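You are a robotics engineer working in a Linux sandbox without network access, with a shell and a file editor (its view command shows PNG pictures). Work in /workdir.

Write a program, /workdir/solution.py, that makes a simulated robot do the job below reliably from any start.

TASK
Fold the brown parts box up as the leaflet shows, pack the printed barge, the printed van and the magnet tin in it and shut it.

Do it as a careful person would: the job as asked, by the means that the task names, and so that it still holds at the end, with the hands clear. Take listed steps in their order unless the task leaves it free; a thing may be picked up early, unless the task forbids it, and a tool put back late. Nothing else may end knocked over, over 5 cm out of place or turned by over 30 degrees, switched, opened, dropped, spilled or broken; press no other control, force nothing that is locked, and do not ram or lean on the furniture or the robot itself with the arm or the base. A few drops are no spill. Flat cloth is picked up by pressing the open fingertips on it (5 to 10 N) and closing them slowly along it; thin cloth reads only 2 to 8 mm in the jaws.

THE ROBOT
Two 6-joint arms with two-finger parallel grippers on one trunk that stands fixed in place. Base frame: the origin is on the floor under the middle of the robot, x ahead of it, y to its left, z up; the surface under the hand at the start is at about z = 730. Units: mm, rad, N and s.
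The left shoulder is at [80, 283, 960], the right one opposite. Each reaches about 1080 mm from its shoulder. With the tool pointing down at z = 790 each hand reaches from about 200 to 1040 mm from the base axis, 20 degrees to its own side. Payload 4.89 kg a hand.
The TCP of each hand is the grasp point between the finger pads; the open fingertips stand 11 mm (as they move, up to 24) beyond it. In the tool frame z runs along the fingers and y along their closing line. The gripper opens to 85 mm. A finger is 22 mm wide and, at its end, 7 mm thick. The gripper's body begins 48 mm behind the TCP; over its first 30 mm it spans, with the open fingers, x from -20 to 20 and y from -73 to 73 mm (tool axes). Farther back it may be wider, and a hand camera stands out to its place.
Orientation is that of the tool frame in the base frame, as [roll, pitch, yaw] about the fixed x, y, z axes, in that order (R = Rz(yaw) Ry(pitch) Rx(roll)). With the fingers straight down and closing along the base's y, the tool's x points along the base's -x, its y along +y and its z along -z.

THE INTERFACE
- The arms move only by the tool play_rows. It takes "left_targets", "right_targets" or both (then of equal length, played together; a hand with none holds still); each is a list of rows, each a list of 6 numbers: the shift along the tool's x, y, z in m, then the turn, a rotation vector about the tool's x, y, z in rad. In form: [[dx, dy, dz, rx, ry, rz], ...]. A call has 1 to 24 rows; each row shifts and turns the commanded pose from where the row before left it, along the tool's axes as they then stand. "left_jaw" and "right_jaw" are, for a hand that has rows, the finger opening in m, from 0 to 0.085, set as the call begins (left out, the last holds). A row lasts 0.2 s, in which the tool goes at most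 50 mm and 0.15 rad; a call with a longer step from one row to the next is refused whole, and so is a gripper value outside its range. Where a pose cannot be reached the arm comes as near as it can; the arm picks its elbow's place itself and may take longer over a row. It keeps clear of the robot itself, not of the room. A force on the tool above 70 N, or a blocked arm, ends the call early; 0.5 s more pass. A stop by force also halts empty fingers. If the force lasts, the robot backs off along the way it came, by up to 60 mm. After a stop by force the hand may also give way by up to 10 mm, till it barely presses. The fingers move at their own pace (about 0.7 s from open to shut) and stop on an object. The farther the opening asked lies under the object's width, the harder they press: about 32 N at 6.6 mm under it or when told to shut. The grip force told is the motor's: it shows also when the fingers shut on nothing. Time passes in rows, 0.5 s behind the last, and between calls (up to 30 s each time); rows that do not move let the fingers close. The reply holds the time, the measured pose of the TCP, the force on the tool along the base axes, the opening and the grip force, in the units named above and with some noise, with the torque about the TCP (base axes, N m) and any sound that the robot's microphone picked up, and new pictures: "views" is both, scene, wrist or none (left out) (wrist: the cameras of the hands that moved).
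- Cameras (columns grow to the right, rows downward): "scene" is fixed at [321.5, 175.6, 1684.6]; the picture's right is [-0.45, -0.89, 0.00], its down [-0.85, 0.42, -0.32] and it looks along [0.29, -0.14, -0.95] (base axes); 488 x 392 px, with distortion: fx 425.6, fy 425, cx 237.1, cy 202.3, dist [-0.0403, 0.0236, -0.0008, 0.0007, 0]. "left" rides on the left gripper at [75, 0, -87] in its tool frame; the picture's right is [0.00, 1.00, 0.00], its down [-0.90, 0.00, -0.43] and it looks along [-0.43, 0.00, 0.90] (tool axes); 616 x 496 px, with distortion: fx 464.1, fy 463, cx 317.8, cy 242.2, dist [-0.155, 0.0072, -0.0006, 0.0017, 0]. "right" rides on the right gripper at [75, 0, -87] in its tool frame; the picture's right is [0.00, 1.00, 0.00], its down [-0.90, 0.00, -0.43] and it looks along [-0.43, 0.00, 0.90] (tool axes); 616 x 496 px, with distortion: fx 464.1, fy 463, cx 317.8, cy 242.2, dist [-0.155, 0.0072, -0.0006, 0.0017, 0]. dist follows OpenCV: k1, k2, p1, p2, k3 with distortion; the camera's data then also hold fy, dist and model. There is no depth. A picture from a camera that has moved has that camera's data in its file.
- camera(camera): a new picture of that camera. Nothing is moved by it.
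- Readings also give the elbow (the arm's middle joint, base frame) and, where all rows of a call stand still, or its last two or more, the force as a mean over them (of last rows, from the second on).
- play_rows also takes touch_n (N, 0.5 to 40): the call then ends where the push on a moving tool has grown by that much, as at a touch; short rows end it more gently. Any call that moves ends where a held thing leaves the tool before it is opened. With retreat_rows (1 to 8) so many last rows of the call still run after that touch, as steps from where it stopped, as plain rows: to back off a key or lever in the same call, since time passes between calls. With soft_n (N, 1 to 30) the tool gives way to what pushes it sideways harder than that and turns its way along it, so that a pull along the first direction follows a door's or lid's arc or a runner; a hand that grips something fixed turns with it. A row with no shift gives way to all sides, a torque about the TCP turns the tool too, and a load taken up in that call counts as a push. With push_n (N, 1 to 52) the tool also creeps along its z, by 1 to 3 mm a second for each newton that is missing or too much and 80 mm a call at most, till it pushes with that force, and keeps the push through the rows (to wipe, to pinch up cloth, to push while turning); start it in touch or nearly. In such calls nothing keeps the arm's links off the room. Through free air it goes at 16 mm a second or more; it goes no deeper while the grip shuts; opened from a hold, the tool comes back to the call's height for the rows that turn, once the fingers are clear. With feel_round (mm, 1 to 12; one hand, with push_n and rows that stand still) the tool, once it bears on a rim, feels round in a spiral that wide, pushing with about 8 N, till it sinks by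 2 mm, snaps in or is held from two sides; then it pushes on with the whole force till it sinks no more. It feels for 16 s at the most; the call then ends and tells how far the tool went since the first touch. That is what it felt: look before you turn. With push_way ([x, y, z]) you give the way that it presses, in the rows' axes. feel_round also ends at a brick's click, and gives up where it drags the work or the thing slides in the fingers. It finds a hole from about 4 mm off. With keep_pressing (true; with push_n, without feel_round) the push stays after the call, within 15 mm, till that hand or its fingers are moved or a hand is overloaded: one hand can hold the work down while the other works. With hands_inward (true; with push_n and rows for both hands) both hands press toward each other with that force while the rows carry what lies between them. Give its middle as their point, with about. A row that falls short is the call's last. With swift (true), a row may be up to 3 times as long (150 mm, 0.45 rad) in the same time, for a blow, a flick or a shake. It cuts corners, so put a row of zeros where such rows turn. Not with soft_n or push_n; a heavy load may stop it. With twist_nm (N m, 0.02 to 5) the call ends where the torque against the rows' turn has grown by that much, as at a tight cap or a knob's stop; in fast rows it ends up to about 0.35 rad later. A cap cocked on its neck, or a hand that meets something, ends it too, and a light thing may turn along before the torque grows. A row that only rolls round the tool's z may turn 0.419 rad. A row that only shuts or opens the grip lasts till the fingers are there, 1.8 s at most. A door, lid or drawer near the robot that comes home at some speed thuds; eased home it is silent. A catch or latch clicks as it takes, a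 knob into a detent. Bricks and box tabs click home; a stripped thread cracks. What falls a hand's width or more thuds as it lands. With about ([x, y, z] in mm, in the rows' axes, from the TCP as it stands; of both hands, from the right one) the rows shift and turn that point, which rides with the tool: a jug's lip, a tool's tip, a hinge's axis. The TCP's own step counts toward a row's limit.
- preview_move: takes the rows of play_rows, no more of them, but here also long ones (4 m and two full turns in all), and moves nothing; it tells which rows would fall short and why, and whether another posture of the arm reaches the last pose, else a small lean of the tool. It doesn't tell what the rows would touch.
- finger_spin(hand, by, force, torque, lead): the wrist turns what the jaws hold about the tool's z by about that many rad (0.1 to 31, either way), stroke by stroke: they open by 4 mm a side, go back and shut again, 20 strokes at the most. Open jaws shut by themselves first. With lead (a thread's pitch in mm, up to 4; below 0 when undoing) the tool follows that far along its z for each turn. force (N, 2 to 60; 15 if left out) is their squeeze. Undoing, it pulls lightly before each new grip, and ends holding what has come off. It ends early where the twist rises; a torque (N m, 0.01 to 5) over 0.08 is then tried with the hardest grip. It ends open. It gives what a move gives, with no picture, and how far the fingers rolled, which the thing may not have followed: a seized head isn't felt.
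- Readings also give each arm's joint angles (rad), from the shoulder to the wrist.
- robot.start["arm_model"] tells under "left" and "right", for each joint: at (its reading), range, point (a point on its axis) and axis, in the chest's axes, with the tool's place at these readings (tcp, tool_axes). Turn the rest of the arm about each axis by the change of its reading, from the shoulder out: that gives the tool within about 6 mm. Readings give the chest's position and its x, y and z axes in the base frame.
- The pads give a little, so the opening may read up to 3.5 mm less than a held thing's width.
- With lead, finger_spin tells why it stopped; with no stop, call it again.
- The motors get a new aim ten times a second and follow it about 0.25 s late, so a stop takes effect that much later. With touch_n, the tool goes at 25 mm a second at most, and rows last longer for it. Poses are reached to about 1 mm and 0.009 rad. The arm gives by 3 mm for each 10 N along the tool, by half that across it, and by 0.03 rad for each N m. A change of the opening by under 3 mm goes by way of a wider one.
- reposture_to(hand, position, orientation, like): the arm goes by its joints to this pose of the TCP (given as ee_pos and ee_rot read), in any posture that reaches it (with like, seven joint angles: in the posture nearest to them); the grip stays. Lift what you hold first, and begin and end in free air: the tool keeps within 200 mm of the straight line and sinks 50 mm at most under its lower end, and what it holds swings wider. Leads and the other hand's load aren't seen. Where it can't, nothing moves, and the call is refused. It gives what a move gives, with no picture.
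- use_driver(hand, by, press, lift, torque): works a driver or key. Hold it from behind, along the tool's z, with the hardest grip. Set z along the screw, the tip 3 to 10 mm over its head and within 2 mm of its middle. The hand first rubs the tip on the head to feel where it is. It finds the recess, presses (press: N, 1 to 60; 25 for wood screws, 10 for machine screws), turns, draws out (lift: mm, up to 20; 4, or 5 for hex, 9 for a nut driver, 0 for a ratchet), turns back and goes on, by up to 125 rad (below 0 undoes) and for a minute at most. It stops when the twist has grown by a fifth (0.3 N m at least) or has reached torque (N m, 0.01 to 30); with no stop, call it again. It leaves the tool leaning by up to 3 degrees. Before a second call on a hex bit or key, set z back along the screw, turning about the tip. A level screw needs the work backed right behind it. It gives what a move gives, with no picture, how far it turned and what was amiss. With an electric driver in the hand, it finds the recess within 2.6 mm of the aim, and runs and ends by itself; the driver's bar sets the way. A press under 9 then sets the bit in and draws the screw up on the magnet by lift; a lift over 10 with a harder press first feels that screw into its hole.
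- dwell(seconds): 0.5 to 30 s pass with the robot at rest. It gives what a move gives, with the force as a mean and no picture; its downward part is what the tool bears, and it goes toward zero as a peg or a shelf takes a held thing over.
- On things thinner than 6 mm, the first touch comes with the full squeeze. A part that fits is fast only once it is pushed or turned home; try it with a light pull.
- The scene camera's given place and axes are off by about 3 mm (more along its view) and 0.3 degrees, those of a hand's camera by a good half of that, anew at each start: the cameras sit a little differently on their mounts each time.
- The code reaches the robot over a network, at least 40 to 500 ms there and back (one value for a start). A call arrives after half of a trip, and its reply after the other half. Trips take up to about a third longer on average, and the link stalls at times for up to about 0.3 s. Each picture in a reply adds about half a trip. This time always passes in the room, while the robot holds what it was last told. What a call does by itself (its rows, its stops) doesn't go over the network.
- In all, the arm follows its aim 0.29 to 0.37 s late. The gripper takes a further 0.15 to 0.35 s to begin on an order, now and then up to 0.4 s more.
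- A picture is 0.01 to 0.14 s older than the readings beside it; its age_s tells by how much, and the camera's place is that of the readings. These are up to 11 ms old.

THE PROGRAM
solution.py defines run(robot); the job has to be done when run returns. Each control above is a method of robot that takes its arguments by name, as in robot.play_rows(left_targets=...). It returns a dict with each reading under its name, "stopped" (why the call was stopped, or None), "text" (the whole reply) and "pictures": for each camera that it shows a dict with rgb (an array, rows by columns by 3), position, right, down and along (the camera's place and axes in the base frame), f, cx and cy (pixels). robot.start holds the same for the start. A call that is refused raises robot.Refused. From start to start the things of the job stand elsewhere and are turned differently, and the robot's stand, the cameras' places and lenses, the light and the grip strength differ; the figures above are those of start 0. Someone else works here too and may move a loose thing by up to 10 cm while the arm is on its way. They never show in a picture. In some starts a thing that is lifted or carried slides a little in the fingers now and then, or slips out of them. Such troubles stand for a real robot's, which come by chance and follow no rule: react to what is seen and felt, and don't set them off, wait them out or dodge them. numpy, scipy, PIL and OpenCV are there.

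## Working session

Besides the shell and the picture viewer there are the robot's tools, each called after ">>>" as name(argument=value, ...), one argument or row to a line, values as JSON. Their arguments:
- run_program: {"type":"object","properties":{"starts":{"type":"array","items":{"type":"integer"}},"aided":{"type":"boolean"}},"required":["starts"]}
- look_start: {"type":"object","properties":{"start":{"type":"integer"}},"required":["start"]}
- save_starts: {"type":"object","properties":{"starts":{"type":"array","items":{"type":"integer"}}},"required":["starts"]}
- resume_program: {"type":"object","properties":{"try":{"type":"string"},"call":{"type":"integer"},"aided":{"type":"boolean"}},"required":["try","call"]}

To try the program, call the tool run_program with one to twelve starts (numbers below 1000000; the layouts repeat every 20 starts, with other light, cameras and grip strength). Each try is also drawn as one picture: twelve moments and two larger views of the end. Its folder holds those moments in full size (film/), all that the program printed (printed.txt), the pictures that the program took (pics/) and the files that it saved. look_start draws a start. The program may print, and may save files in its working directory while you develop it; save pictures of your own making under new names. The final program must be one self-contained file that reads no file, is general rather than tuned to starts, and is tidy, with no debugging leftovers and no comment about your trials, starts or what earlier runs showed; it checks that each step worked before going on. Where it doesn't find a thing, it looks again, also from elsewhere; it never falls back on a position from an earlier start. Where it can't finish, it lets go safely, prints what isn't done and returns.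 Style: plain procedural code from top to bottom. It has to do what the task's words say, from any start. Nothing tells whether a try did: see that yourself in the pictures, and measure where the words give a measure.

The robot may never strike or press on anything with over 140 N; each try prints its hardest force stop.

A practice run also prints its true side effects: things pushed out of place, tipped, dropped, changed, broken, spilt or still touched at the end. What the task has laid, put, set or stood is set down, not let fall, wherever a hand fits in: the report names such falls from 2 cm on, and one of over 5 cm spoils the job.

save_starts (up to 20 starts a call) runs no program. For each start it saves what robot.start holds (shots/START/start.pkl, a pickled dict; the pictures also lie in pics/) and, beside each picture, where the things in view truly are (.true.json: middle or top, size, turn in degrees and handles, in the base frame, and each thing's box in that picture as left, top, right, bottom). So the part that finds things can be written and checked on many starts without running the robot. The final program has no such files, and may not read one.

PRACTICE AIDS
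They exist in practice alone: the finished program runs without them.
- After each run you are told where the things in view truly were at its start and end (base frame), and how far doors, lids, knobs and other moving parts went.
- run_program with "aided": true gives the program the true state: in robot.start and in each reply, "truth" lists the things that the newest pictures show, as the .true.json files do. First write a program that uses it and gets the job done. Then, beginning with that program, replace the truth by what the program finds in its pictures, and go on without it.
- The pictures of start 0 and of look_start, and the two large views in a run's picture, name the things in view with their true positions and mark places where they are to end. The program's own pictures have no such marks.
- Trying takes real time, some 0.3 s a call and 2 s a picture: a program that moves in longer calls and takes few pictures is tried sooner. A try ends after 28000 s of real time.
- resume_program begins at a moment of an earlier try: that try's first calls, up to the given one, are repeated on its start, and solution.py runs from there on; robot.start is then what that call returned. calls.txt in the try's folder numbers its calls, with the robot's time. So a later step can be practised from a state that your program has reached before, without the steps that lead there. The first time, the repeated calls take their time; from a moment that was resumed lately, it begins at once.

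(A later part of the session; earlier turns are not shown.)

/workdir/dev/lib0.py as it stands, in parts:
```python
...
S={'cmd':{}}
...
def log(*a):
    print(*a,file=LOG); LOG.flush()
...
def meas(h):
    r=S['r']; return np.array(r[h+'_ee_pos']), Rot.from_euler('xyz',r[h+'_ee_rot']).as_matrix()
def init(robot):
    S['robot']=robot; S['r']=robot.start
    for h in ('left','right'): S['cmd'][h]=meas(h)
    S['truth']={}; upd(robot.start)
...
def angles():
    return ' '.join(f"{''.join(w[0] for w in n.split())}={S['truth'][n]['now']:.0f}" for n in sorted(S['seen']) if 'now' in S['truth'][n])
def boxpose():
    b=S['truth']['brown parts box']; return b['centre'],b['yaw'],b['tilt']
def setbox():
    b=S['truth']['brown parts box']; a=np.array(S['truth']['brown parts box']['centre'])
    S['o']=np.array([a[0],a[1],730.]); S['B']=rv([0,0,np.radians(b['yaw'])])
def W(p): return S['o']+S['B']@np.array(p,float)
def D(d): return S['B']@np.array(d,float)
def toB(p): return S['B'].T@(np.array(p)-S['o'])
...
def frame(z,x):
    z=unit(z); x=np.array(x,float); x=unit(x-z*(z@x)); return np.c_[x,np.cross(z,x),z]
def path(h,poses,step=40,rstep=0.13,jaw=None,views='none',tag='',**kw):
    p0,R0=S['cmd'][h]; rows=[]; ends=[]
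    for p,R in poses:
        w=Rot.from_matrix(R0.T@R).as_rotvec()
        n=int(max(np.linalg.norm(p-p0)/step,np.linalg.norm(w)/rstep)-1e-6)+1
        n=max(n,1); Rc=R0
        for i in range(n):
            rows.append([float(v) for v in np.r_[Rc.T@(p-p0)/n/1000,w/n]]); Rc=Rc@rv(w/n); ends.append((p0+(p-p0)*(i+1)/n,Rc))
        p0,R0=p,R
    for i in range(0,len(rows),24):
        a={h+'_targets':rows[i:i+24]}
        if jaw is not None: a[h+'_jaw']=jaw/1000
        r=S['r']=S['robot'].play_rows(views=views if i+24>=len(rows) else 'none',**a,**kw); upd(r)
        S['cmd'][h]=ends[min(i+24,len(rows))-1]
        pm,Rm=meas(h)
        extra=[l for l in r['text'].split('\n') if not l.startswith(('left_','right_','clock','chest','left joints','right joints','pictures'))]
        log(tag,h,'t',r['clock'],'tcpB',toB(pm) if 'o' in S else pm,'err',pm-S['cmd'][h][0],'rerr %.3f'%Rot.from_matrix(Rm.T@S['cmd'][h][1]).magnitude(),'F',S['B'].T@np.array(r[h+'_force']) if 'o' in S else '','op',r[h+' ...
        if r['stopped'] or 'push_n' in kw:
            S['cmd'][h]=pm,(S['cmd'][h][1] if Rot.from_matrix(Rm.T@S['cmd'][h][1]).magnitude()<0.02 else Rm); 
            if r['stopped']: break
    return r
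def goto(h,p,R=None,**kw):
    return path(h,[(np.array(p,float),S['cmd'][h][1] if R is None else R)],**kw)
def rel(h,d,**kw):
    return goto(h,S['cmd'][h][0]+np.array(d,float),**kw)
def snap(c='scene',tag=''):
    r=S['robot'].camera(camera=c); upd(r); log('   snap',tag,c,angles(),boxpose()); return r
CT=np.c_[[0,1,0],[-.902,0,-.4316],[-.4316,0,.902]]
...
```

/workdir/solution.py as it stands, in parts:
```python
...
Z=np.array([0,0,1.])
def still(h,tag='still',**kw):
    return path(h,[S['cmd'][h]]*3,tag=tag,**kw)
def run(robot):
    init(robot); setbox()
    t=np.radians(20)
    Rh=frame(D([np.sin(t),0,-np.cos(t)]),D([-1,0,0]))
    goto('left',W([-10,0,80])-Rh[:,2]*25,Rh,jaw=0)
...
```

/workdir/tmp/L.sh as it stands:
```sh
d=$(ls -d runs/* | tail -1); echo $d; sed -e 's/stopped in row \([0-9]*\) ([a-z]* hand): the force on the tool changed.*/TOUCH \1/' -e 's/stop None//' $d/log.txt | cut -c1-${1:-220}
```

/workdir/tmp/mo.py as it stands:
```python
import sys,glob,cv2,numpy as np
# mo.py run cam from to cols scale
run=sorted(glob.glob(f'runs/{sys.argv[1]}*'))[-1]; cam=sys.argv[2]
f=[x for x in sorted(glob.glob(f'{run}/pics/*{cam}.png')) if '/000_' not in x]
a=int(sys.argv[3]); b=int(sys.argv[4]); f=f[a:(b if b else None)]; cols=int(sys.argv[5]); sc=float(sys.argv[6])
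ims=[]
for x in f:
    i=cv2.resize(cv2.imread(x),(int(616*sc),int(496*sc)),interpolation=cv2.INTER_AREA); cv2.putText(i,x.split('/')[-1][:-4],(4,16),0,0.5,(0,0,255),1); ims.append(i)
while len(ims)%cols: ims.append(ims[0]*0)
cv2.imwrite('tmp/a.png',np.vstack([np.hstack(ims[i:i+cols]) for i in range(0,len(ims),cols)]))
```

```bash
cd /workdir
python3 - <<'EOF'
s=open('dev/lib0.py').read()
s=s.replace("'op',r[h+'_opening']","'oF',S['B'].T@np.array(r[('left' if h=='right' else 'right')+'_force']) if 'o' in S else '','op',r[h+'_opening']")
s=s.replace("log('   snap',tag,c,angles(),boxpose())","log('   snap',tag,c,angles(),toB(boxpose()[0])[:2],boxpose()[1:])")
s+='''
def still(h,tag='still',**kw):
    return path(h,[S['cmd'][h]]*3,tag=tag,**kw)
def exact(h,p,R=None,**kw):
    goto(h,p,R,**kw); rel(h,np.array(p)-meas(h)[0],tag='fix')
'''
open('dev/lib0.py','w').write(s)
EOF
cat > dev/e2.py <<'EOF'
def run(robot):
    init(robot); setbox()
    t=np.radians(20)
    Rh=frame(D([np.sin(t),0,-np.cos(t)]),D([-1,0,0]))
    goto('left',W([-10,0,80])-Rh[:,2]*25,Rh,jaw=0)
    goto('left',W([-10,0,15])-Rh[:,2]*25,Rh)
    rel('left',[0,0,-20],touch_n=3,step=2,tag='touch')
    rel('left',[0,0,-14],tag='press'); still('left'); snap('left')
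    Rw=frame(-Z,D([1,0,0]))
    goto('right',W([126.5+11+6,0,120]),Rw,jaw=0)
    goto('right',W([126.5+11+6,0,30]),Rw)
    rel('right',[0,0,-15],touch_n=2,step=1,tag='table')
    rel('right',D([-10,0,0]),touch_n=3,step=1,tag='edge');snap('right')
    way=[float(v) for v in Rw.T@D([-1,0,0])]
    still('right',push_n=6,push_way=way); snap('right')
    p0=S['cmd']['right'][0]
    path('right',[(p0+D([-45*(1-np.cos(a)),0,45*np.sin(a)]),Rw) for a in np.radians([3,6,10,15,20,25])],step=30,tag='arc',push_n=6,push_way=way); snap('right')
    for i in range(8):
        rel('right',D([-8,0,0]),tag='in'); still('right'); snap('right')
        if i in (2,4,7):
            p=S['cmd']['right'][0]
            rel('right',D([25,0,0]),tag='back'); snap('right'); goto('right',p)
    rel('right',D([60,0,0])); snap('right')
    robot.dwell(seconds=20); snap('right')
EOF
cat dev/lib0.py dev/e2.py > solution.py
```

```text
(no output)
```

>>> run_program(
  starts=[1],
  aided=true,
)

```text
start 1: the program ran to its end; ended at 80 s after 52 calls; force stops 0; side effects: order box is still touched; picture: runs/006_start1/film.png
truly, at the start (base frame, mm): brown parts box middle [558.0, -9.0, 731.0], turned -46.0 degrees; printed barge middle [360.0, 94.0, 739.0], turned 172.0 degrees; brown parts box inside top [559.0, -7.0, 733.0], turned -46.0 degrees; printed van middle [674.0, -198.0, 739.0], turned -97.0 degrees; magnet tin middle [844.0, -260.0, 738.0], turned -115.0 degrees; parts box leaflet middle [838.0, 245.0, 863.0], turned -44.0 degrees; brown parts box lid flap middle [729.0, 157.0, 731.0], turned to 0.0 degrees (shut 90.0, open 0.0); brown parts box left lid wing middle [613.0, 174.0, 731.0], turned to 0.0 degrees (shut 90.0, open 0.0); brown parts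 box lid middle [676.0, 105.0, 731.0], turned to -0.0 degrees (shut 90.0, open 0.0); brown parts box left back ear middle [546.0, 124.0, 731.0], turned to 0.0 degrees (shut 90.0, open 0.0); brown parts box right lid wing middle [742.0, 39.0, 731.0], turned to 0.0 degrees (shut 90.0, open 0.0); brown parts box back wall middle [619.0, 50.0, 731.0], turned to -0.0 degrees (shut 90.0, open 0.0); brown parts box right front ear middle [568.0, -144.0, 731.0], turned to -0.0 degrees (shut 90.0, open 0.0); brown parts box right back ear middle [690.0, -25.0, 731.0], turned to 0.0 degrees (shut 90.0, open 0.0); brown parts box left side middle [486.0, 66.0, 731.0], turned to 0.0 degrees (shut 90.0, open 0.0); brown parts box right side middle [630.0, -83.0, 731.0], turned to 0.0 degrees (shut 90.0, open 0.0)
truly, at the end (base frame, mm): brown parts box middle [558.0, -8.0, 731.0], turned -46.0 degrees; printed barge middle [360.0, 94.0, 739.0], turned 172.0 degrees; brown parts box inside top [559.0, -7.0, 733.0], turned -46.0 degrees; printed van middle [674.0, -198.0, 739.0], turned -97.0 degrees; magnet tin middle [844.0, -260.0, 738.0], turned -115.0 degrees; brown parts box right side middle [630.0, -83.0, 732.0], turned to 0.5 degrees (shut 90.0, open 0.0); brown parts box left side middle [486.0, 67.0, 732.0], turned to 0.1 degrees (shut 90.0, open 0.0); brown parts box front wall middle [497.0, -67.0, 732.0], turned to 0.0 degrees (shut 90.0, open 0.0); brown parts box back wall middle [619.0, 50.0, 731.0], turned to 0.0 degrees (shut 90.0, open 0.0); brown parts box right back ear middle [690.0, -25.0, 732.0], turned to 0.1 degrees (shut 90.0, open 0.0); brown parts box right front ear middle [568.0, -143.0, 732.0], turned to -0.0 degrees (shut 90.0, open 0.0); brown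 parts box wall top middle [479.0, -85.0, 732.0], turned to -0.0 degrees (shut 90.0, open 0.0); brown parts box left back ear middle [546.0, 125.0, 732.0], turned to 0.1 degrees (shut 90.0, open 0.0); brown parts box left front ear middle [423.0, 7.0, 732.0], turned to -0.0 degrees (shut 90.0, open 0.0); brown parts box inner wall middle [460.0, -102.0, 732.0], turned to -0.0 degrees (shut 90.0, open 0.0); brown parts box lid middle [676.0, 105.0, 731.0], turned to -0.0 degrees (shut 90.0, open 0.0)
truly, parts that move: brown parts box lid flap turns from 90 (shut) to 0 (open) degrees: 0 at the start, 0 to 0 on the way, 0 at the end; brown parts box left lid wing turns from 90 (shut) to 0 (open) degrees: 0 at the start, 0 to 0 on the way, 0 at the end; brown parts box lid turns from 90 (shut) to 0 (open) degrees: -0 at the start, -0 to -0 on the way, -0 at the end; brown parts box left back ear turns from 90 (shut) to 0 (open) degrees: 0 at the start, 0 to 0.1 on the way, 0.1 at the end; brown parts box right lid wing turns from 90 (shut) to 0 (open) degrees: 0 at the start, 0 to 0 on the way, 0 at the end; brown parts box back wall turns from 90 (shut) to 0 (open) degrees: -0 at the start, -0 to 0.1 on the way, 0 at the end; brown parts box right front ear turns from 90 (shut) to 0 (open) degrees: -0 at the start, -0 to -0 on the way, -0 at the end; brown parts box right back ear turns from 90 (shut) to 0 (open) degrees: 0 at the start, 0 to 0.1 on the way, 0.1 at the end
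```

```bash
cd /workdir; bash tmp/L.sh | sed -E 's/ [a-z]+=-?0\b//g' | grep -v '^in '
```

```text
runs/006_start1
 left t 2.6 tcpB [-19.9   0.  103.3] err [-0.9  1.  -0.2] rerr 0.006 F [ 0.4 -0.9 -0.2] oF [ 0.3  0.3 -1.2] op 0.0 
 left t 3.9 tcpB [-19.3  -1.1  37.5] err [-1.3 -0.2 -1. ] rerr 0.002 F [0.2 0.5 0.1] oF [ 0.2 -0.2  0.7] op 0.0 
touch left t 6.2 tcpB [-19.4   0.5  29.1] err [-0.2  1.  10.6] rerr 0.002 F [-0.   0.3  0.4] oF [-0.5 -1.   0. ] op 0.0 stop TOUCH 8
press left t 7.3 tcpB [-19.1   0.4  28.4] err [ 0.1 -0.3 13.3] rerr 0.005 F [-5.9 -1.7 28.9] oF [ 0.1 -0.5 -1. ] op 0.0 
still left t 8.8 tcpB [-19.1   0.4  28.4] err [ 0.1 -0.3 13.3] rerr 0.005 F [-5.6 -1.4 28.9] oF [-0.3  0.7  0.9] op 0.0 
   snap  left [0. 0.] (-46.0, 0)
 right t 13.8 tcpB [142.8  -0.5 121.7] err [-0.9  0.1  1.7] rerr 0.002 F [-0.3 -0.2 -0.2] oF [-6.4 -2.9 28.8] op 0.1 
 right t 15.3 tcpB [141.5  -2.1  31.8] err [-2.9  0.   1.8] rerr 0.003 F [-0.4  0.4  0.7] oF [-5.1 -2.1 29.4] op 0.1 
table right t 18.0 tcpB [142.4  -0.5  23.9] err [-1.1  0.4  8.9] rerr 0.003 F [ 0.  -0.6  0.6] oF [-0.5  0.6  2.2] op 0.1 stop TOUCH 10
edge right t 19.4 tcpB [141.7  -0.1  24. ] err [ 6.6 -6.4  0.1] rerr 0.003 F [0.6 0.4 0.3] oF [1.1 0.5 1.3] op 0.1 stop TOUCH 3
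   snap  right [0. 0.] (-46.0, 0)
still right t 21.4 tcpB [138.6   0.   24. ] err [-2.   2.3  0. ] rerr 0.003 F [ 0.8 -0.8  3.1] oF [-0.6  0.3  0.3] op 0.1 
   snap  right [0. 0.] (-46.0, 0)
arc right t 24.0 tcpB [125.5  -0.1  41.7] err [-6.3  6.4 -1.3] rerr 0.004 F [0.4 0.7 0.8] oF [ 0.1 -1.3  0.4] op 0.1 
   snap  right rs=1 [-0.7  0.7] (-46.0, 0)
still right t 27.0 tcpB [117.    0.2  41.5] err [-0.1  0.5 -0.2] rerr 0.003 F [ 0.3 -0.3 -0.2] oF [0.3 0.  0.2] op 0.1 
   snap  right rs=1 [-0.7  0.7] (-46.0, 0)
still right t 30.0 tcpB [109.7   0.6  42.6] err [0.7 0.3 0.9] rerr 0.003 F [ 0.5  0.1 -0.3] oF [-0.5 -0.2  1. ] op 0.1 
   snap  right rs=1 [-0.7  0.7] (-46.0, 0)
still right t 33.1 tcpB [101.9   0.2  42.3] err [ 0.5 -0.2  0.6] rerr 0.003 F [-0.3  0.7 -0.1] oF [ 0.3 -0.8 -0.1] op 0.1 
   snap  right rs=1 [-0.7  0.7] (-46.0, 0)
back right t 34.6 tcpB [126.9   0.7  42.3] err [0.8 0.2 0.6] rerr 0.003 F [ 0.3  0.4 -0.3] oF [-0.1 -0.1  0.9] op 0.1 
   snap  right rs=1 [-0.7  0.7] (-46.0, 0)
 right t 36.2 tcpB [101.7  -1.2  42.8] err [-0.6 -1.   1.1] rerr 0.005 F [ 0.5  0.2 -0.6] oF [-0.1  0.5 -0.5] op 0.1 
still right t 38.8 tcpB [92.9 -0.4 42.6] err [-0.6  0.2  0.9] rerr 0.003 F [-0.3 -1.1 -1.2] oF [0.  0.  0.1] op 0.1 
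   snap  right rs=1 [-0.7  0.7] (-46.0, 0)
still right t 41.9 tcpB [85.4  0.1 42.5] err [0.1 0.1 0.8] rerr 0.003 F [-0.4  0.6 -0.5] oF [0.1 0.5 0.4] op 0.1 
   snap  right rs=1 [-0.7  0.7] (-46.0, 0)
back right t 43.4 tcpB [108.7   0.1  41.5] err [-1.1  1.4 -0.2] rerr 0.003 F [-0.1 -0.   0.7] oF [-0.   0.4 -0.1] op 0.1 
   snap  right rs=1 [-0.7  0.7] (-46.0, 0)
 right t 45.0 tcpB [84.9 -0.6 41.8] err [-0.7  0.   0.1] rerr 0.004 F [ 0.1  0.  -0.4] oF [-0.8 -0.2 -0.4] op 0.1 
still right t 47.5 tcpB [76.9 -0.1 41.9] err [-0.5  0.4  0.2] rerr 0.003 F [-0.1 -0.4  0.4] oF [-0.5  0.1  0.6] op 0.1 
   snap  right rs=1 [-0.7  0.7] (-46.0, 0)
still right t 50.6 tcpB [69.1 -0.4 42. ] err [-0.5  0.   0.3] rerr 0.003 F [-0.2  0.6  0.4] oF [ 0.6 -0.1 -1.1] op 0.1 
   snap  right rs=1 [-0.7  0.7] (-46.0, 0)
still right t 53.6 tcpB [60.8 -0.1 42.1] err [-0.5  0.5  0.4] rerr 0.003 F [ 0.4 -1.1  0.2] oF [-0.5  0.5  0. ] op 0.1 
   snap  right rs=1 [-0.7  0.7] (-46.0, 0)
back right t 55.2 tcpB [86.6 -0.6 42.2] err [-0.3 -0.5  0.5] rerr 0.003 F [ 0.2  0.4 -0.6] oF [0.1 0.2 0.6] op 0.1 
   snap  right rs=1 [-0.7  0.7] (-46.0, 0)
 right t 56.8 tcpB [60.5  0.3 42.8] err [-0.4  1.   1.1] rerr 0.005 F [-0.3  0.7  0.3] oF [-0.2 -0.1  0.3] op 0.1 
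 right t 58.1 tcpB [120.4   0.1  42.3] err [-0.6  0.9  0.6] rerr 0.003 F [-0.2  0.6  0.2] oF [-1.1  0.9  1. ] op 0.1 
   snap  right rs=1 [-0.7  0.7] (-46.0, 0)
   snap  right [-0.7  0.7] (-46.0, 0)
```

```bash
cd /workdir
python3 - <<'EOF'
s=open('dev/e2.py').read()
s=s.replace("rel('left',[0,0,-14],tag='press'); still('left'); snap('left')","still('left',push_n=25,push_way=[float(v) for v in Rh.T@-Z],keep_pressing=True,tag='press'); snap('left')")
s=s.replace("    rel('right',D([-10,0,0]),touch_n=3","    rel('right',[0,0,.4]);rel('right',D([-10,0,0]),touch_n=3")
open('dev/e2.py','w').write(s)
EOF
cat > tmp/L.sh <<'EOF'
d=$(ls -d runs/* | tail -1); echo $d; sed -E -e 's/stop stopped in row ([0-9]*) \([a-z]* hand\): the force on the tool changed.*/TOUCH \1/' -e 's/stop None//' -e 's/ [a-z]+=-?0\b//g' -e 's/rerr 0.00[0-9] //' -e 's/ +/ /g' -e 's/op 0.[01]//' $d/log.txt | cut -c1-${1:-220}
EOF
cat dev/lib0.py dev/e2.py > solution.py
```

```text
(no output)
```

>>> run_program(
  starts=[1],
  aided=true,
)

```text
start 1: the program ran to its end; ended at 81 s after 52 calls; force stops 0; side effects: order box is still touched; picture: runs/007_start1/film.png
truly, at the start (base frame, mm): brown parts box middle [558.0, -9.0, 731.0], turned -46.0 degrees; printed barge middle [360.0, 94.0, 739.0], turned 172.0 degrees; brown parts box inside top [559.0, -7.0, 733.0], turned -46.0 degrees; printed van middle [674.0, -198.0, 739.0], turned -97.0 degrees; magnet tin middle [844.0, -260.0, 738.0], turned -115.0 degrees; parts box leaflet middle [838.0, 245.0, 863.0], turned -44.0 degrees; brown parts box lid flap middle [729.0, 157.0, 731.0], turned to 0.0 degrees (shut 90.0, open 0.0); brown parts box left lid wing middle [613.0, 174.0, 731.0], turned to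 0.0 degrees (shut 90.0, open 0.0); brown parts box lid middle [676.0, 105.0, 731.0], turned to -0.0 degrees (shut 90.0, open 0.0); brown parts box left back ear middle [546.0, 124.0, 731.0], turned to 0.0 degrees (shut 90.0, open 0.0); brown parts box right lid wing middle [742.0, 39.0, 731.0], turned to 0.0 degrees (shut 90.0, open 0.0); brown parts box back wall middle [619.0, 50.0, 731.0], turned to -0.0 degrees (shut 90.0, open 0.0); brown parts box right front ear middle [568.0, -144.0, 731.0], turned to -0.0 degrees (shut 90.0, open 0.0); brown parts box right back ear middle [690.0, -25.0, 731.0], turned to 0.0 degrees (shut 90.0, open 0.0); brown parts box left side middle [486.0, 66.0, 731.0], turned to 0.0 degrees (shut 90.0, open 0.0); brown parts box right side middle [630.0, -83.0, 731.0], turned to 0.0 degrees (shut 90.0, open 0.0)
truly, at the end (base frame, mm): brown parts box middle [559.0, -9.0, 731.0], turned -46.0 degrees; printed barge middle [360.0, 94.0, 739.0], turned 172.0 degrees; brown parts box inside top [560.0, -8.0, 733.0], turned -46.0 degrees; printed van middle [674.0, -198.0, 739.0], turned -97.0 degrees; magnet tin middle [844.0, -260.0, 738.0], turned -115.0 degrees; brown parts box right side middle [631.0, -84.0, 731.0], turned to 0.1 degrees (shut 90.0, open 0.0); brown parts box left side middle [486.0, 66.0, 732.0], turned to 0.1 degrees (shut 90.0, open 0.0); brown parts box front wall middle [498.0, -67.0, 731.0], turned to 0.0 degrees (shut 90.0, open 0.0); brown parts box back wall middle [619.0, 50.0, 731.0], turned to 0.1 degrees (shut 90.0, open 0.0); brown parts box right back ear middle [691.0, -25.0, 732.0], turned to 0.1 degrees (shut 90.0, open 0.0); brown parts box right front ear middle [569.0, -144.0, 732.0],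 turned to -0.0 degrees (shut 90.0, open 0.0); brown parts box wall top middle [479.0, -85.0, 732.0], turned to -0.0 degrees (shut 90.0, open 0.0); brown parts box left back ear middle [547.0, 124.0, 732.0], turned to 0.1 degrees (shut 90.0, open 0.0); brown parts box left front ear middle [424.0, 6.0, 732.0], turned to 0.0 degrees (shut 90.0, open 0.0); brown parts box inner wall middle [461.0, -103.0, 732.0], turned to -0.0 degrees (shut 90.0, open 0.0); brown parts box lid middle [676.0, 105.0, 732.0], turned to -0.1 degrees (shut 90.0, open 0.0)
truly, parts that move: brown parts box lid flap turns from 90 (shut) to 0 (open) degrees: 0 at the start, 0 to 0 on the way, 0 at the end; brown parts box left lid wing turns from 90 (shut) to 0 (open) degrees: 0 at the start, 0 to 0 on the way, 0 at the end; brown parts box lid turns from 90 (shut) to 0 (open) degrees: -0 at the start, -0.1 to -0 on the way, -0.1 at the end; brown parts box left back ear turns from 90 (shut) to 0 (open) degrees: 0 at the start, 0 to 0.1 on the way, 0.1 at the end; brown parts box right lid wing turns from 90 (shut) to 0 (open) degrees: 0 at the start, 0 to 0 on the way, 0 at the end; brown parts box back wall turns from 90 (shut) to 0 (open) degrees: -0 at the start, -0 to 0.1 on the way, 0.1 at the end; brown parts box right front ear turns from 90 (shut) to 0 (open) degrees: -0 at the start, -0 to -0 on the way, -0 at the end; brown parts box right back ear turns from 90 (shut) to 0 (open) degrees: 0 at the start, 0 to 0.1 on the way, 0.1 at the end
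```

```bash
cd /workdir; bash tmp/L.sh | grep -v -E '^(in| right| left) ' | sed -E 's/err \[[^]]*\]//'
```

```text
runs/007_start1
touch left t 6.2 tcpB [-19.4 0.5 29.1]  F [-0. 0.3 0.4] oF [-0.5 -1. 0. ]  TOUCH 8
press left t 7.7 tcpB [-19.2 0.3 28.4]  F [-5.1 -1.4 24.7] oF [ 0.1 -0.5 -1. ]  
 snap left [0. 0.] (-46.0, 0)
table right t 16.8 tcpB [142.6 -0.2 24.2]  F [ 0.3 0.1 -0.5] oF [-5.3 -1.7 25. ]  TOUCH 9
edge right t 20.4 tcpB [137.2 -0.4 24.9]  F [1.3 0.6 1.5] oF [-4.8 -1.4 24. ]  TOUCH 9
 snap right [0. 0.] (-46.0, 0)
still right t 22.4 tcpB [137.1 -0.6 24.8]  F [4.8 1.2 2. ] oF [-4.6 -0.7 24.9]  
 snap right [0. 0.] (-46.0, 0)
arc right t 25.0 tcpB [132.7 -0.9 43.6]  F [-0.8 -0.2 0.6] oF [-3.7 -1.2 24.1]  
 snap right [0. 0.] (-46.0, 0)
still right t 28.0 tcpB [124.7 0.1 43. ]  F [-0.6 -0. 0.1] oF [-4.5 -1.4 24.6]  
 snap right [0. 0.] (-46.0, 0)
still right t 31.1 tcpB [115.8 0.1 43.4]  F [-0.1 -0. 0.1] oF [-4.5 -2.1 25.1]  
 snap right [0. 0.] (-46.0, 0)
still right t 34.2 tcpB [108.3 -0. 42.9]  F [0.2 0.2 0.5] oF [-3.9 -1.3 24.4]  
 snap right [0. 0.] (-46.0, 0)
back right t 35.8 tcpB [133.5 -0.7 42.9]  F [-0.2 -0.4 0.7] oF [-3.5 -0.6 25.7]  
 snap right [0. 0.] (-46.0, 0)
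still right t 40.0 tcpB [100.3 -1.2 43. ]  F [ 0.3 -0.1 0.6] oF [-3.9 -1.1 23.9]  
 snap right [0. 0.] (-46.0, 0)
still right t 43.1 tcpB [92.6 -1.7 43.4]  F [-0.7 0.6 -0.9] oF [-4.8 -1.5 24.6]  
 snap right [0. 0.] (-46.0, 0)
back right t 44.7 tcpB [119.4 -2. 44.1]  F [0.8 0.2 0.8] oF [-2.9 -1. 24. ]  
 snap right [0. 0.] (-46.0, 0)
still right t 48.8 tcpB [85.3 -2. 44.3]  F [ 0.3 -0.3 -0.2] oF [-3. -0.9 24.3]  
 snap right [0. 0.] (-46.0, 0)
still right t 51.9 tcpB [76.8 -2.3 44.3]  F [ 0.5 -0.2 0.4] oF [-3.7 -0.8 25.3]  
 snap right [0.7 0.7] (-46.0, 0)
still right t 54.9 tcpB [68.3 -1.6 44. ]  F [0.6 0.2 0.5] oF [-3.5 -0.9 25.4]  
 snap right [0.7 0.7] (-46.0, 0)
back right t 56.4 tcpB [94.1 -1.8 42.8]  F [0.9 0.4 0.2] oF [-3.9 -1.2 25.5]  
 snap right [0.7 0.7] (-46.0, 0)
 snap right [0.7 0.7] (-46.0, 0)
 snap right [0.7 0.7] (-46.0, 0)
```

```bash
cd /workdir
cat > tmp/L.sh <<'EOF'
d=$(ls -d runs/* | tail -1); echo $d; grep -v -E '^ (left|right) t.*stop None$' $d/log.txt | sed -E -e 's/stop stopped in row ([0-9]*) \([a-z]* hand\): the force on the tool changed.*/TOUCH \1/' -e 's/stop None//' -e 's/ [a-z]+=-?0\b//g' -e 's/rerr 0.00[0-9] //' -e 's/op 0.[01]//' -e 's/err \[[^]]*\]//' -e 's/ +/ /g' -e 's/ (left|right) t [0-9.]+ tcpB//' | cut -c1-${1:-220}
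EOF
cat > dev/e2.py <<'EOF'
def hold(h,p,out,t=20,f=25):
    t=np.radians(t); out=D(out)
    Rh=frame(-out*np.sin(t)-Z*np.cos(t),out)
    goto(h,W([p[0],p[1],80])-Rh[:,2]*25,Rh,jaw=0)
    goto(h,W([p[0],p[1],13])-Rh[:,2]*25,Rh)
    rel(h,[0,0,-20],touch_n=3,step=2)
    still(h,push_n=f,push_way=[float(v) for v in Rh.T@-Z],keep_pressing=True,tag='press')
def run(robot):
    init(robot); setbox()
    hold('left',[-10,0],[-1,0,0])
    Rw=frame(-Z,D([0,-1,0]))
    goto('right',W([126.5+7+6,0,120]),Rw,jaw=0)
    goto('right',W([126.5+7+6,0,30]),Rw)
    rel('right',[0,0,-15],touch_n=2,step=1,tag='table')
    rel('right',[0,0,.3]);rel('right',D([-10,0,0]),touch_n=3,step=1,tag='edge')
    way=[float(v) for v in Rw.T@D([-1,0,0])]
    still('right',push_n=6,push_way=way); snap('right')
    p0=S['cmd']['right'][0]
    path('right',[(p0+D([-45*(1-np.cos(a)),0,45*np.sin(a)]),Rw) for a in np.radians([3,6,10,15,20,25])],step=30,tag='arc',push_n=6,push_way=way); snap('right')
    for i in range(8):
        rel('right',D([-8,0,0])); still('right'); snap('right')
        if i in (0,2,4,6):
            p=S['cmd']['right'][0]
            rel('right',D([25,0,0])); snap('right','back'); goto('right',p)
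    rel('right',D([60,0,0])); snap('right')
    robot.dwell(seconds=20); snap('right')
EOF
cat dev/lib0.py dev/e2.py > solution.py
```

```text
(no output)
```

>>> run_program(
  starts=[1],
  aided=true,
)

```text
start 1: the program ran to its end; ended at 82 s after 53 calls; force stops 0; side effects: order box is still touched; picture: runs/008_start1/film.png
truly, at the start (base frame, mm): brown parts box middle [558.0, -9.0, 731.0], turned -46.0 degrees; printed barge middle [360.0, 94.0, 739.0], turned 172.0 degrees; brown parts box inside top [559.0, -7.0, 733.0], turned -46.0 degrees; printed van middle [674.0, -198.0, 739.0], turned -97.0 degrees; magnet tin middle [844.0, -260.0, 738.0], turned -115.0 degrees; parts box leaflet middle [838.0, 245.0, 863.0], turned -44.0 degrees; brown parts box lid flap middle [729.0, 157.0, 731.0], turned to 0.0 degrees (shut 90.0, open 0.0); brown parts box left lid wing middle [613.0, 174.0, 731.0], turned to 0.0 degrees (shut 90.0, open 0.0); brown parts box lid middle [676.0, 105.0, 731.0], turned to -0.0 degrees (shut 90.0, open 0.0); brown parts box left back ear middle [546.0, 124.0, 731.0], turned to 0.0 degrees (shut 90.0, open 0.0); brown parts box right lid wing middle [742.0, 39.0, 731.0], turned to 0.0 degrees (shut 90.0, open 0.0); brown parts box back wall middle [619.0, 50.0, 731.0], turned to -0.0 degrees (shut 90.0, open 0.0); brown parts box right front ear middle [568.0, -144.0, 731.0], turned to -0.0 degrees (shut 90.0, open 0.0); brown parts box right back ear middle [690.0, -25.0, 731.0], turned to 0.0 degrees (shut 90.0, open 0.0); brown parts box left side middle [486.0, 66.0, 731.0], turned to 0.0 degrees (shut 90.0, open 0.0); brown parts box right side middle [630.0, -83.0, 731.0], turned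 to 0.0 degrees (shut 90.0, open 0.0)
truly, at the end (base frame, mm): brown parts box middle [559.0, -9.0, 731.0], turned -46.0 degrees; printed barge middle [360.0, 94.0, 739.0], turned 172.0 degrees; brown parts box inside top [560.0, -8.0, 733.0], turned -46.0 degrees; printed van middle [674.0, -198.0, 739.0], turned -97.0 degrees; magnet tin middle [844.0, -260.0, 738.0], turned -115.0 degrees; brown parts box right side middle [632.0, -84.0, 732.0], turned to 0.1 degrees (shut 90.0, open 0.0); brown parts box left side middle [487.0, 66.0, 732.0], turned to 0.1 degrees (shut 90.0, open 0.0); brown parts box front wall middle [499.0, -67.0, 732.0], turned to 0.0 degrees (shut 90.0, open 0.0); brown parts box back wall middle [620.0, 50.0, 731.0], turned to 0.1 degrees (shut 90.0, open 0.0); brown parts box right front ear middle [569.0, -144.0, 732.0], turned to 0.0 degrees (shut 90.0, open 0.0); brown parts box right back ear middle [692.0, -25.0, 732.0], turned to 0.1 degrees (shut 90.0, open 0.0); brown parts box left back ear middle [547.0, 124.0, 732.0], turned to 0.1 degrees (shut 90.0, open 0.0); brown parts box left front ear middle [425.0, 6.0, 732.0], turned to 0.0 degrees (shut 90.0, open 0.0); brown parts box inner wall middle [462.0, -103.0, 732.0], turned to -0.0 degrees (shut 90.0, open 0.0); brown parts box lid middle [677.0, 105.0, 732.0], turned to -0.1 degrees (shut 90.0, open 0.0); brown parts box right lid wing middle [743.0, 39.0, 732.0], turned to -0.0 degrees (shut 90.0, open 0.0)
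truly, parts that move: brown parts box lid flap turns from 90 (shut) to 0 (open) degrees: 0 at the start, 0 to 0 on the way, 0 at the end; brown parts box left lid wing turns from 90 (shut) to 0 (open) degrees: 0 at the start, 0 to 0 on the way, 0 at the end; brown parts box lid turns from 90 (shut) to 0 (open) degrees: -0 at the start, -0.1 to -0 on the way, -0.1 at the end; brown parts box left back ear turns from 90 (shut) to 0 (open) degrees: 0 at the start, 0 to 0.1 on the way, 0.1 at the end; brown parts box right lid wing turns from 90 (shut) to 0 (open) degrees: 0 at the start, 0 to 0 on the way, -0 at the end; brown parts box back wall turns from 90 (shut) to 0 (open) degrees: -0 at the start, -0 to 0.1 on the way, 0.1 at the end; brown parts box right front ear turns from 90 (shut) to 0 (open) degrees: -0 at the start, -0 to -0 on the way, 0 at the end; brown parts box right back ear turns from 90 (shut) to 0 (open) degrees: 0 at the start, 0 to 0.1 on the way, 0.1 at the end
```

```bash
cd /workdir; bash tmp/L.sh
```

```text
runs/008_start1
 [-19.4 -0.5 29.1] F [0.1 0.6 0.1] oF [-0.5 -1. 0. ] TOUCH 6
press [-18.9 -0.4 28.4] F [-6.6 -3.4 25.2] oF [ 0.1 -0.5 -1. ] 
table [139.1 0.1 24.2] F [0.2 0.2 0.6] oF [-6.2 -3.1 25.2] TOUCH 8
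edge [131.2 -0.2 26.2] F [-1.4 -0.7 3. ] oF [-2.2 -2.3 24. ] TOUCH 10
still [128.9 0.5 26.5] F [ 2.8 -0.2 4.1] oF [-2.5 -1.7 24.4] 
 snap right [0.7 0.7] (-46.0, 0)
arc [115.6 -0.4 43. ] F [-0.9 -0.5 0.5] oF [-1.6 -1.7 24.6] 
 snap right [0.7 0.7] (-46.0, 0)
still [107.3 0.3 42.6] F [-0.5 -0.4 -0.1] oF [-2.2 -2.6 25.7] 
 snap right [0.7 0.7] (-46.0, 0)
 snap back right [0.7 0.7] (-46.0, 0)
still [99.7 1. 43.8] F [-0.6 -0.4 -0.3] oF [-1.4 -2.4 25.1] 
 snap right [0.7 0.7] (-46.0, 0)
still [92.8 0.5 43.5] F [-0.1 -0.3 0.7] oF [-1.4 -2.1 24.5] 
 snap right [0.7 0.7] (-46.0, 0)
 snap back right [0.7 0.7] (-46.0, 0)
still [83.5 -0.5 43.4] F [ 0. -1. 0.3] oF [-2.9 -2.5 24.7] 
 snap right [0.7 0.7] (-46.0, 0)
still [76.2 -0.9 44. ] F [-0.1 -0.3 -0.1] oF [-2.3 -1.8 24.9] 
 snap right [0.7 0.7] (-46.0, 0)
 snap back right [0.7 0.7] (-46.0, 0)
still [68. -0.7 44.9] F [-0.3 0.7 -0.4] oF [-2. -1.9 24.5] 
 snap right [0.7 0.7] (-46.0, 0)
still [60.3 -0.7 44.5] F [-0.4 0.7 -1. ] oF [-2.1 -2.8 24.9] 
 snap right [0.7 0.7] (-46.0, 0)
 snap back right [0.7 0.7] (-46.0, 0)
still [52.1 -0.2 43. ] F [-0. 0.3 0.4] oF [-2.2 -1.9 25.7] 
 snap right [0.7 0.7] (-46.0, 0)
 snap right [0.7 0.7] (-46.0, 0)
 snap right [0.7 0.7] (-46.0, 0)
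```

```bash
cd /workdir
cat >> dev/lib0.py <<'EOF'
def hold(h,p,out,t=20,f=25,cam=None):
    t=np.radians(t); out=D(out)
    Rh=frame(-out*np.sin(t)-Z*np.cos(t),out if cam is None else D(cam))
    goto(h,W([p[0],p[1],80])-Rh[:,2]*25,Rh,jaw=0)
    goto(h,W([p[0],p[1],13])-Rh[:,2]*25,Rh)
    rel(h,[0,0,-20],touch_n=3,step=2)
    still(h,push_n=f,push_way=[float(v) for v in Rh.T@-Z],keep_pressing=True,tag='press')
EOF
cat > dev/e2.py <<'EOF'
def run(robot):
    init(robot); setbox()
    hold('left',[-30,0],[-1,0,0])
    t=np.radians(5)
    Rw=frame(D([-np.sin(t),0,-np.cos(t)]),D([0,-1,0]))
    sg=np.sign(Rw[:,1]@D([1,0,0]))
    off=Rw[:,1]*sg*42.5+Rw[:,2]*11
    goto('right',W([126.5+6,0,120])-off,Rw,jaw=85)
    goto('right',W([126.5+6,0,6])-off,Rw)
    rel('right',[0,0,-15],touch_n=2,step=1,tag='table'); log('tip',toB(meas('right')[0]+off))
    rel('right',[0,0,.3]);rel('right',D([-10,0,0]),touch_n=3,step=1,tag='edge'); log('tip',toB(meas('right')[0]+off))
    way=[float(v) for v in Rw.T@D([-1,0,0])]
    still('right',push_n=6,push_way=way); snap('right'); log('tip',toB(meas('right')[0]+off))
    p0=S['cmd']['right'][0]
    path('right',[(p0+D([-45*(1-np.cos(a)),0,45*np.sin(a)]),Rw) for a in np.radians([3,6,10,15,20,25])],step=30,tag='arc',push_n=6,push_way=way); snap('right')
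    for i in range(8):
        rel('right',D([-8,0,0])); still('right'); snap('right'); log('tip',toB(meas('right')[0]+off))
        if i in (0,2,4,6):
            p=S['cmd']['right'][0]
            rel('right',D([20,0,0])); snap('right','back'); goto('right',p)
    rel('right',D([30,0,0])); snap('right')
    robot.dwell(seconds=20); snap('right')
EOF
cat dev/lib0.py dev/e2.py > solution.py
```

```text
(no output)
```

>>> run_program(
  starts=[1],
  aided=true,
)

```text
start 1: the program ran to its end; ended at 82 s after 53 calls; force stops 0; side effects: order box is still touched; picture: runs/009_start1/film.png
truly, at the start (base frame, mm): brown parts box middle [558.0, -9.0, 731.0], turned -46.0 degrees; printed barge middle [360.0, 94.0, 739.0], turned 172.0 degrees; brown parts box inside top [559.0, -7.0, 733.0], turned -46.0 degrees; printed van middle [674.0, -198.0, 739.0], turned -97.0 degrees; magnet tin middle [844.0, -260.0, 738.0], turned -115.0 degrees; parts box leaflet middle [838.0, 245.0, 863.0], turned -44.0 degrees; brown parts box lid flap middle [729.0, 157.0, 731.0], turned to 0.0 degrees (shut 90.0, open 0.0); brown parts box left lid wing middle [613.0, 174.0, 731.0], turned to 0.0 degrees (shut 90.0, open 0.0); brown parts box lid middle [676.0, 105.0, 731.0], turned to -0.0 degrees (shut 90.0, open 0.0); brown parts box left back ear middle [546.0, 124.0, 731.0], turned to 0.0 degrees (shut 90.0, open 0.0); brown parts box right lid wing middle [742.0, 39.0, 731.0], turned to 0.0 degrees (shut 90.0, open 0.0); brown parts box back wall middle [619.0, 50.0, 731.0], turned to -0.0 degrees (shut 90.0, open 0.0); brown parts box right front ear middle [568.0, -144.0, 731.0], turned to -0.0 degrees (shut 90.0, open 0.0); brown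 parts box right back ear middle [690.0, -25.0, 731.0], turned to 0.0 degrees (shut 90.0, open 0.0); brown parts box left side middle [486.0, 66.0, 731.0], turned to 0.0 degrees (shut 90.0, open 0.0); brown parts box right side middle [630.0, -83.0, 731.0], turned to 0.0 degrees (shut 90.0, open 0.0)
truly, at the end (base frame, mm): brown parts box middle [558.0, -7.0, 731.0], turned -46.0 degrees; printed barge middle [360.0, 94.0, 739.0], turned 172.0 degrees; brown parts box inside top [559.0, -6.0, 733.0], turned -46.0 degrees; printed van middle [674.0, -198.0, 739.0], turned -97.0 degrees; magnet tin middle [844.0, -260.0, 738.0], turned -115.0 degrees; brown parts box left side middle [486.0, 68.0, 732.0], turned to 0.2 degrees (shut 90.0, open 0.0); brown parts box right side middle [631.0, -82.0, 732.0], turned to 0.1 degrees (shut 90.0, open 0.0); brown parts box front wall middle [498.0, -65.0, 732.0], turned to 0.1 degrees (shut 90.0, open 0.0); brown parts box back wall middle [619.0, 52.0, 731.0], turned to 0.1 degrees (shut 90.0, open 0.0); brown parts box left back ear middle [546.0, 126.0, 732.0], turned to 0.2 degrees (shut 90.0, open 0.0); brown parts box right front ear middle [568.0, -142.0, 732.0], turned to 0.2 degrees (shut 90.0, open 0.0); brown parts box right back ear middle [690.0, -23.0, 732.0], turned to 0.1 degrees (shut 90.0, open 0.0); brown parts box inner wall middle [461.0, -101.0, 732.0], turned to 0.0 degrees (shut 90.0, open 0.0); brown parts box lid middle [675.0, 107.0, 732.0], turned to -0.1 degrees (shut 90.0, open 0.0); brown parts box left lid wing middle [612.0, 176.0, 732.0], turned to 0.0 degrees (shut 90.0, open 0.0); brown parts box right lid wing middle [742.0, 41.0, 732.0], turned to -0.0 degrees (shut 90.0, open 0.0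)
truly, parts that move: brown parts box lid flap turns from 90 (shut) to 0 (open) degrees: 0 at the start, 0 to 0 on the way, 0 at the end; brown parts box left lid wing turns from 90 (shut) to 0 (open) degrees: 0 at the start, 0 to 0 on the way, 0 at the end; brown parts box lid turns from 90 (shut) to 0 (open) degrees: -0 at the start, -0.2 to -0 on the way, -0.1 at the end; brown parts box left back ear turns from 90 (shut) to 0 (open) degrees: 0 at the start, 0 to 0.2 on the way, 0.2 at the end; brown parts box right lid wing turns from 90 (shut) to 0 (open) degrees: 0 at the start, 0 to 0 on the way, -0 at the end; brown parts box back wall turns from 90 (shut) to 0 (open) degrees: -0 at the start, -0 to 0.2 on the way, 0.1 at the end; brown parts box right front ear turns from 90 (shut) to 0 (open) degrees: -0 at the start, -0 to 0.3 on the way, 0.2 at the end; brown parts box right back ear turns from 90 (shut) to 0 (open) degrees: 0 at the start, 0 to 0.1 on the way, 0.1 at the end
```

```bash
cd /workdir; bash tmp/L.sh
```

```text
runs/009_start1
 [-39. -0.6 29. ] F [0.1 0.1 0.4] oF [ 0.1 -0.1 0. ] TOUCH 6
press [-39. -0.1 28.5] F [-5.1 -2.4 23. ] oF [0.2 0.5 0.3] 
table [91.2 0.2 15.1] F [-0.3 -0.4 0.6] oF [-4.8 -1.5 24.6] op 85.3 TOUCH 8
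tip [132.6 0.2 0.4]
edge [83.4 0.2 17. ] F [ 0.4 -0.8 3. ] oF [-5. -2. 24.3] op 85.8 TOUCH 10
tip [124.8 0.2 2.3]
still [81. 0.3 17. ] F [ 2.3 -1.1 4.8] oF [-4.5 -1.8 24.6] op 84.9 
 snap right [-0. 1.4] (-46.0, 0)
tip [122.4 0.3 2.3]
arc [67.5 -0.2 34. ] F [-0.1 0.8 -0.4] oF [-4.4 -2.3 24.3] op 84.9 
 snap right [-0. 1.4] (-46.0, 0)
still [59. 0.6 33.9] F [-0.7 0.6 -0.2] oF [-4.7 -0.9 25.4] op 84.9 
 snap right [-0. 1.4] (-46.0, 0)
tip [100.4 0.6 19.2]
 snap back right [-0. 1.4] (-46.0, 0)
still [51.8 0.5 34.2] F [0.1 0.4 0.3] oF [-3.6 -2.4 24.9] op 84.9 
 snap right [0.7 0.7] (-46.0, 0)
tip [93.1 0.5 19.5]
still [43.8 -0. 34.7] F [-0.6 -0.2 0.4] oF [-2.9 -2. 24.8] op 84.9 
 snap right [0.7 0.7] (-46.0, 0)
tip [85.2 -0. 20. ]
 snap back right [0.7 0.7] (-46.0, 0)
still [37.4 -0.5 33.6] rerr 0.018 F [ 7.7 1.3 -2.6] oF [-8.2 -1.8 24. ] op 84.9 
 snap right [0.7 0.7] (-46.0, 0)
tip [78.8 -0.5 18.9]
still [32.5 -0.4 33.6] rerr 0.030 F [15.2 1.7 -4.3] oF [-11.7 -4.7 25. ] op 84.8 
 snap right [-0. 1.4] (-46.0, 0)
tip [73.9 -0.4 18.9]
 snap back right [-0. 1.4] (-46.0, 0)
still [26.7 -1.3 33.6] rerr 0.049 F [24.1 -1.6 -6.5] oF [-18.1 -0.5 24.1] op 84.9 
 snap right [-0. 1.4] (-46.0, 0)
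tip [68.1 -1.3 18.9]
still [21.5 -1.2 32.9] rerr 0.065 F [30. -0. -7.3] oF [-24.5 -0.5 25.2] op 84.9 
 snap right [-1.4 1.4] (-46.0, 0)
tip [62.9 -1.2 18.2]
 snap back right [-1.4 1.4] (-46.0, 0)
still [15.1 -0.9 32.2] rerr 0.078 F [36.2 -1.8 -8.5] oF [-29.2 2.3 25.5] op 85.1 
 snap right [-6.4 0.6] (-46.0, 0)
tip [56.5 -0.9 17.5]
 snap right [-1.4 1.4] (-46.0, 0)
 snap right [-1.4 1.4] (-46.0, 0)
```

```bash
cd /workdir; cat > dev/e2.py <<'EOF'
def probe(name,Rw,off,jaw,y):
    goto('right',W([126.5+5,y,40])-off,Rw,jaw=jaw)
    goto('right',W([126.5+5,y,10])-off,Rw)
    rel('right',[0,0,-15],touch_n=2,step=1)
    z0=toB(meas('right')[0]+off)[2]
    rel('right',[0,0,-1.0])
    out=[]
    for i in range(10):
        p=S['cmd']['right'][0]+D([-1.0,0,0])
        r=path('right',[(p,Rw)]*4)
        q=toB(meas('right')[0]+off); F=S['B'].T@np.array(r['right_force'])
        out.append('%.1f,%.1f:%.1f,%.1f'%(q[0],q[2]-z0,F[0],F[2]))
    log(name,'z0 %.1f'%z0,' '.join(out[2:]))
    p=S['cmd']['right'][0]
    path('right',[(p+D([-0.3*k,0,k*2.]),Rw) for k in (1,2,3)]+[(p+D([-0.9,0,6.]),Rw)]*2,tag='lift'); snap('right')
    rel('right',D([10,0,30]))
def run(robot):
    init(robot); setbox()
    hold('left',[-55,0],[-1,0,0],t=30)
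    for a in (-8,0,10,25):
        t=np.radians(a)
        Rw=frame(D([-np.sin(t),0,-np.cos(t)]),D([0,-1,0]))
        sg=np.sign(Rw[:,1]@D([1,0,0]))
        if a>0: probe('pad %d'%a,Rw,Rw[:,1]*sg*42.5+Rw[:,2]*11,85,0)
        probe('back %d'%a,Rw,-Rw[:,1]*sg*6.5+Rw[:,2]*24,0,0)
    for a in (0,-10):
        t=np.radians(a)
        Rw=frame(D([-np.sin(t),0,-np.cos(t)]),D([1,0,0]))
        probe('side %d'%a,Rw,-Rw[:,0]*11+Rw[:,2]*24,0,0)
EOF
cat dev/lib0.py dev/e2.py > solution.py
```

```text
(no output)
```

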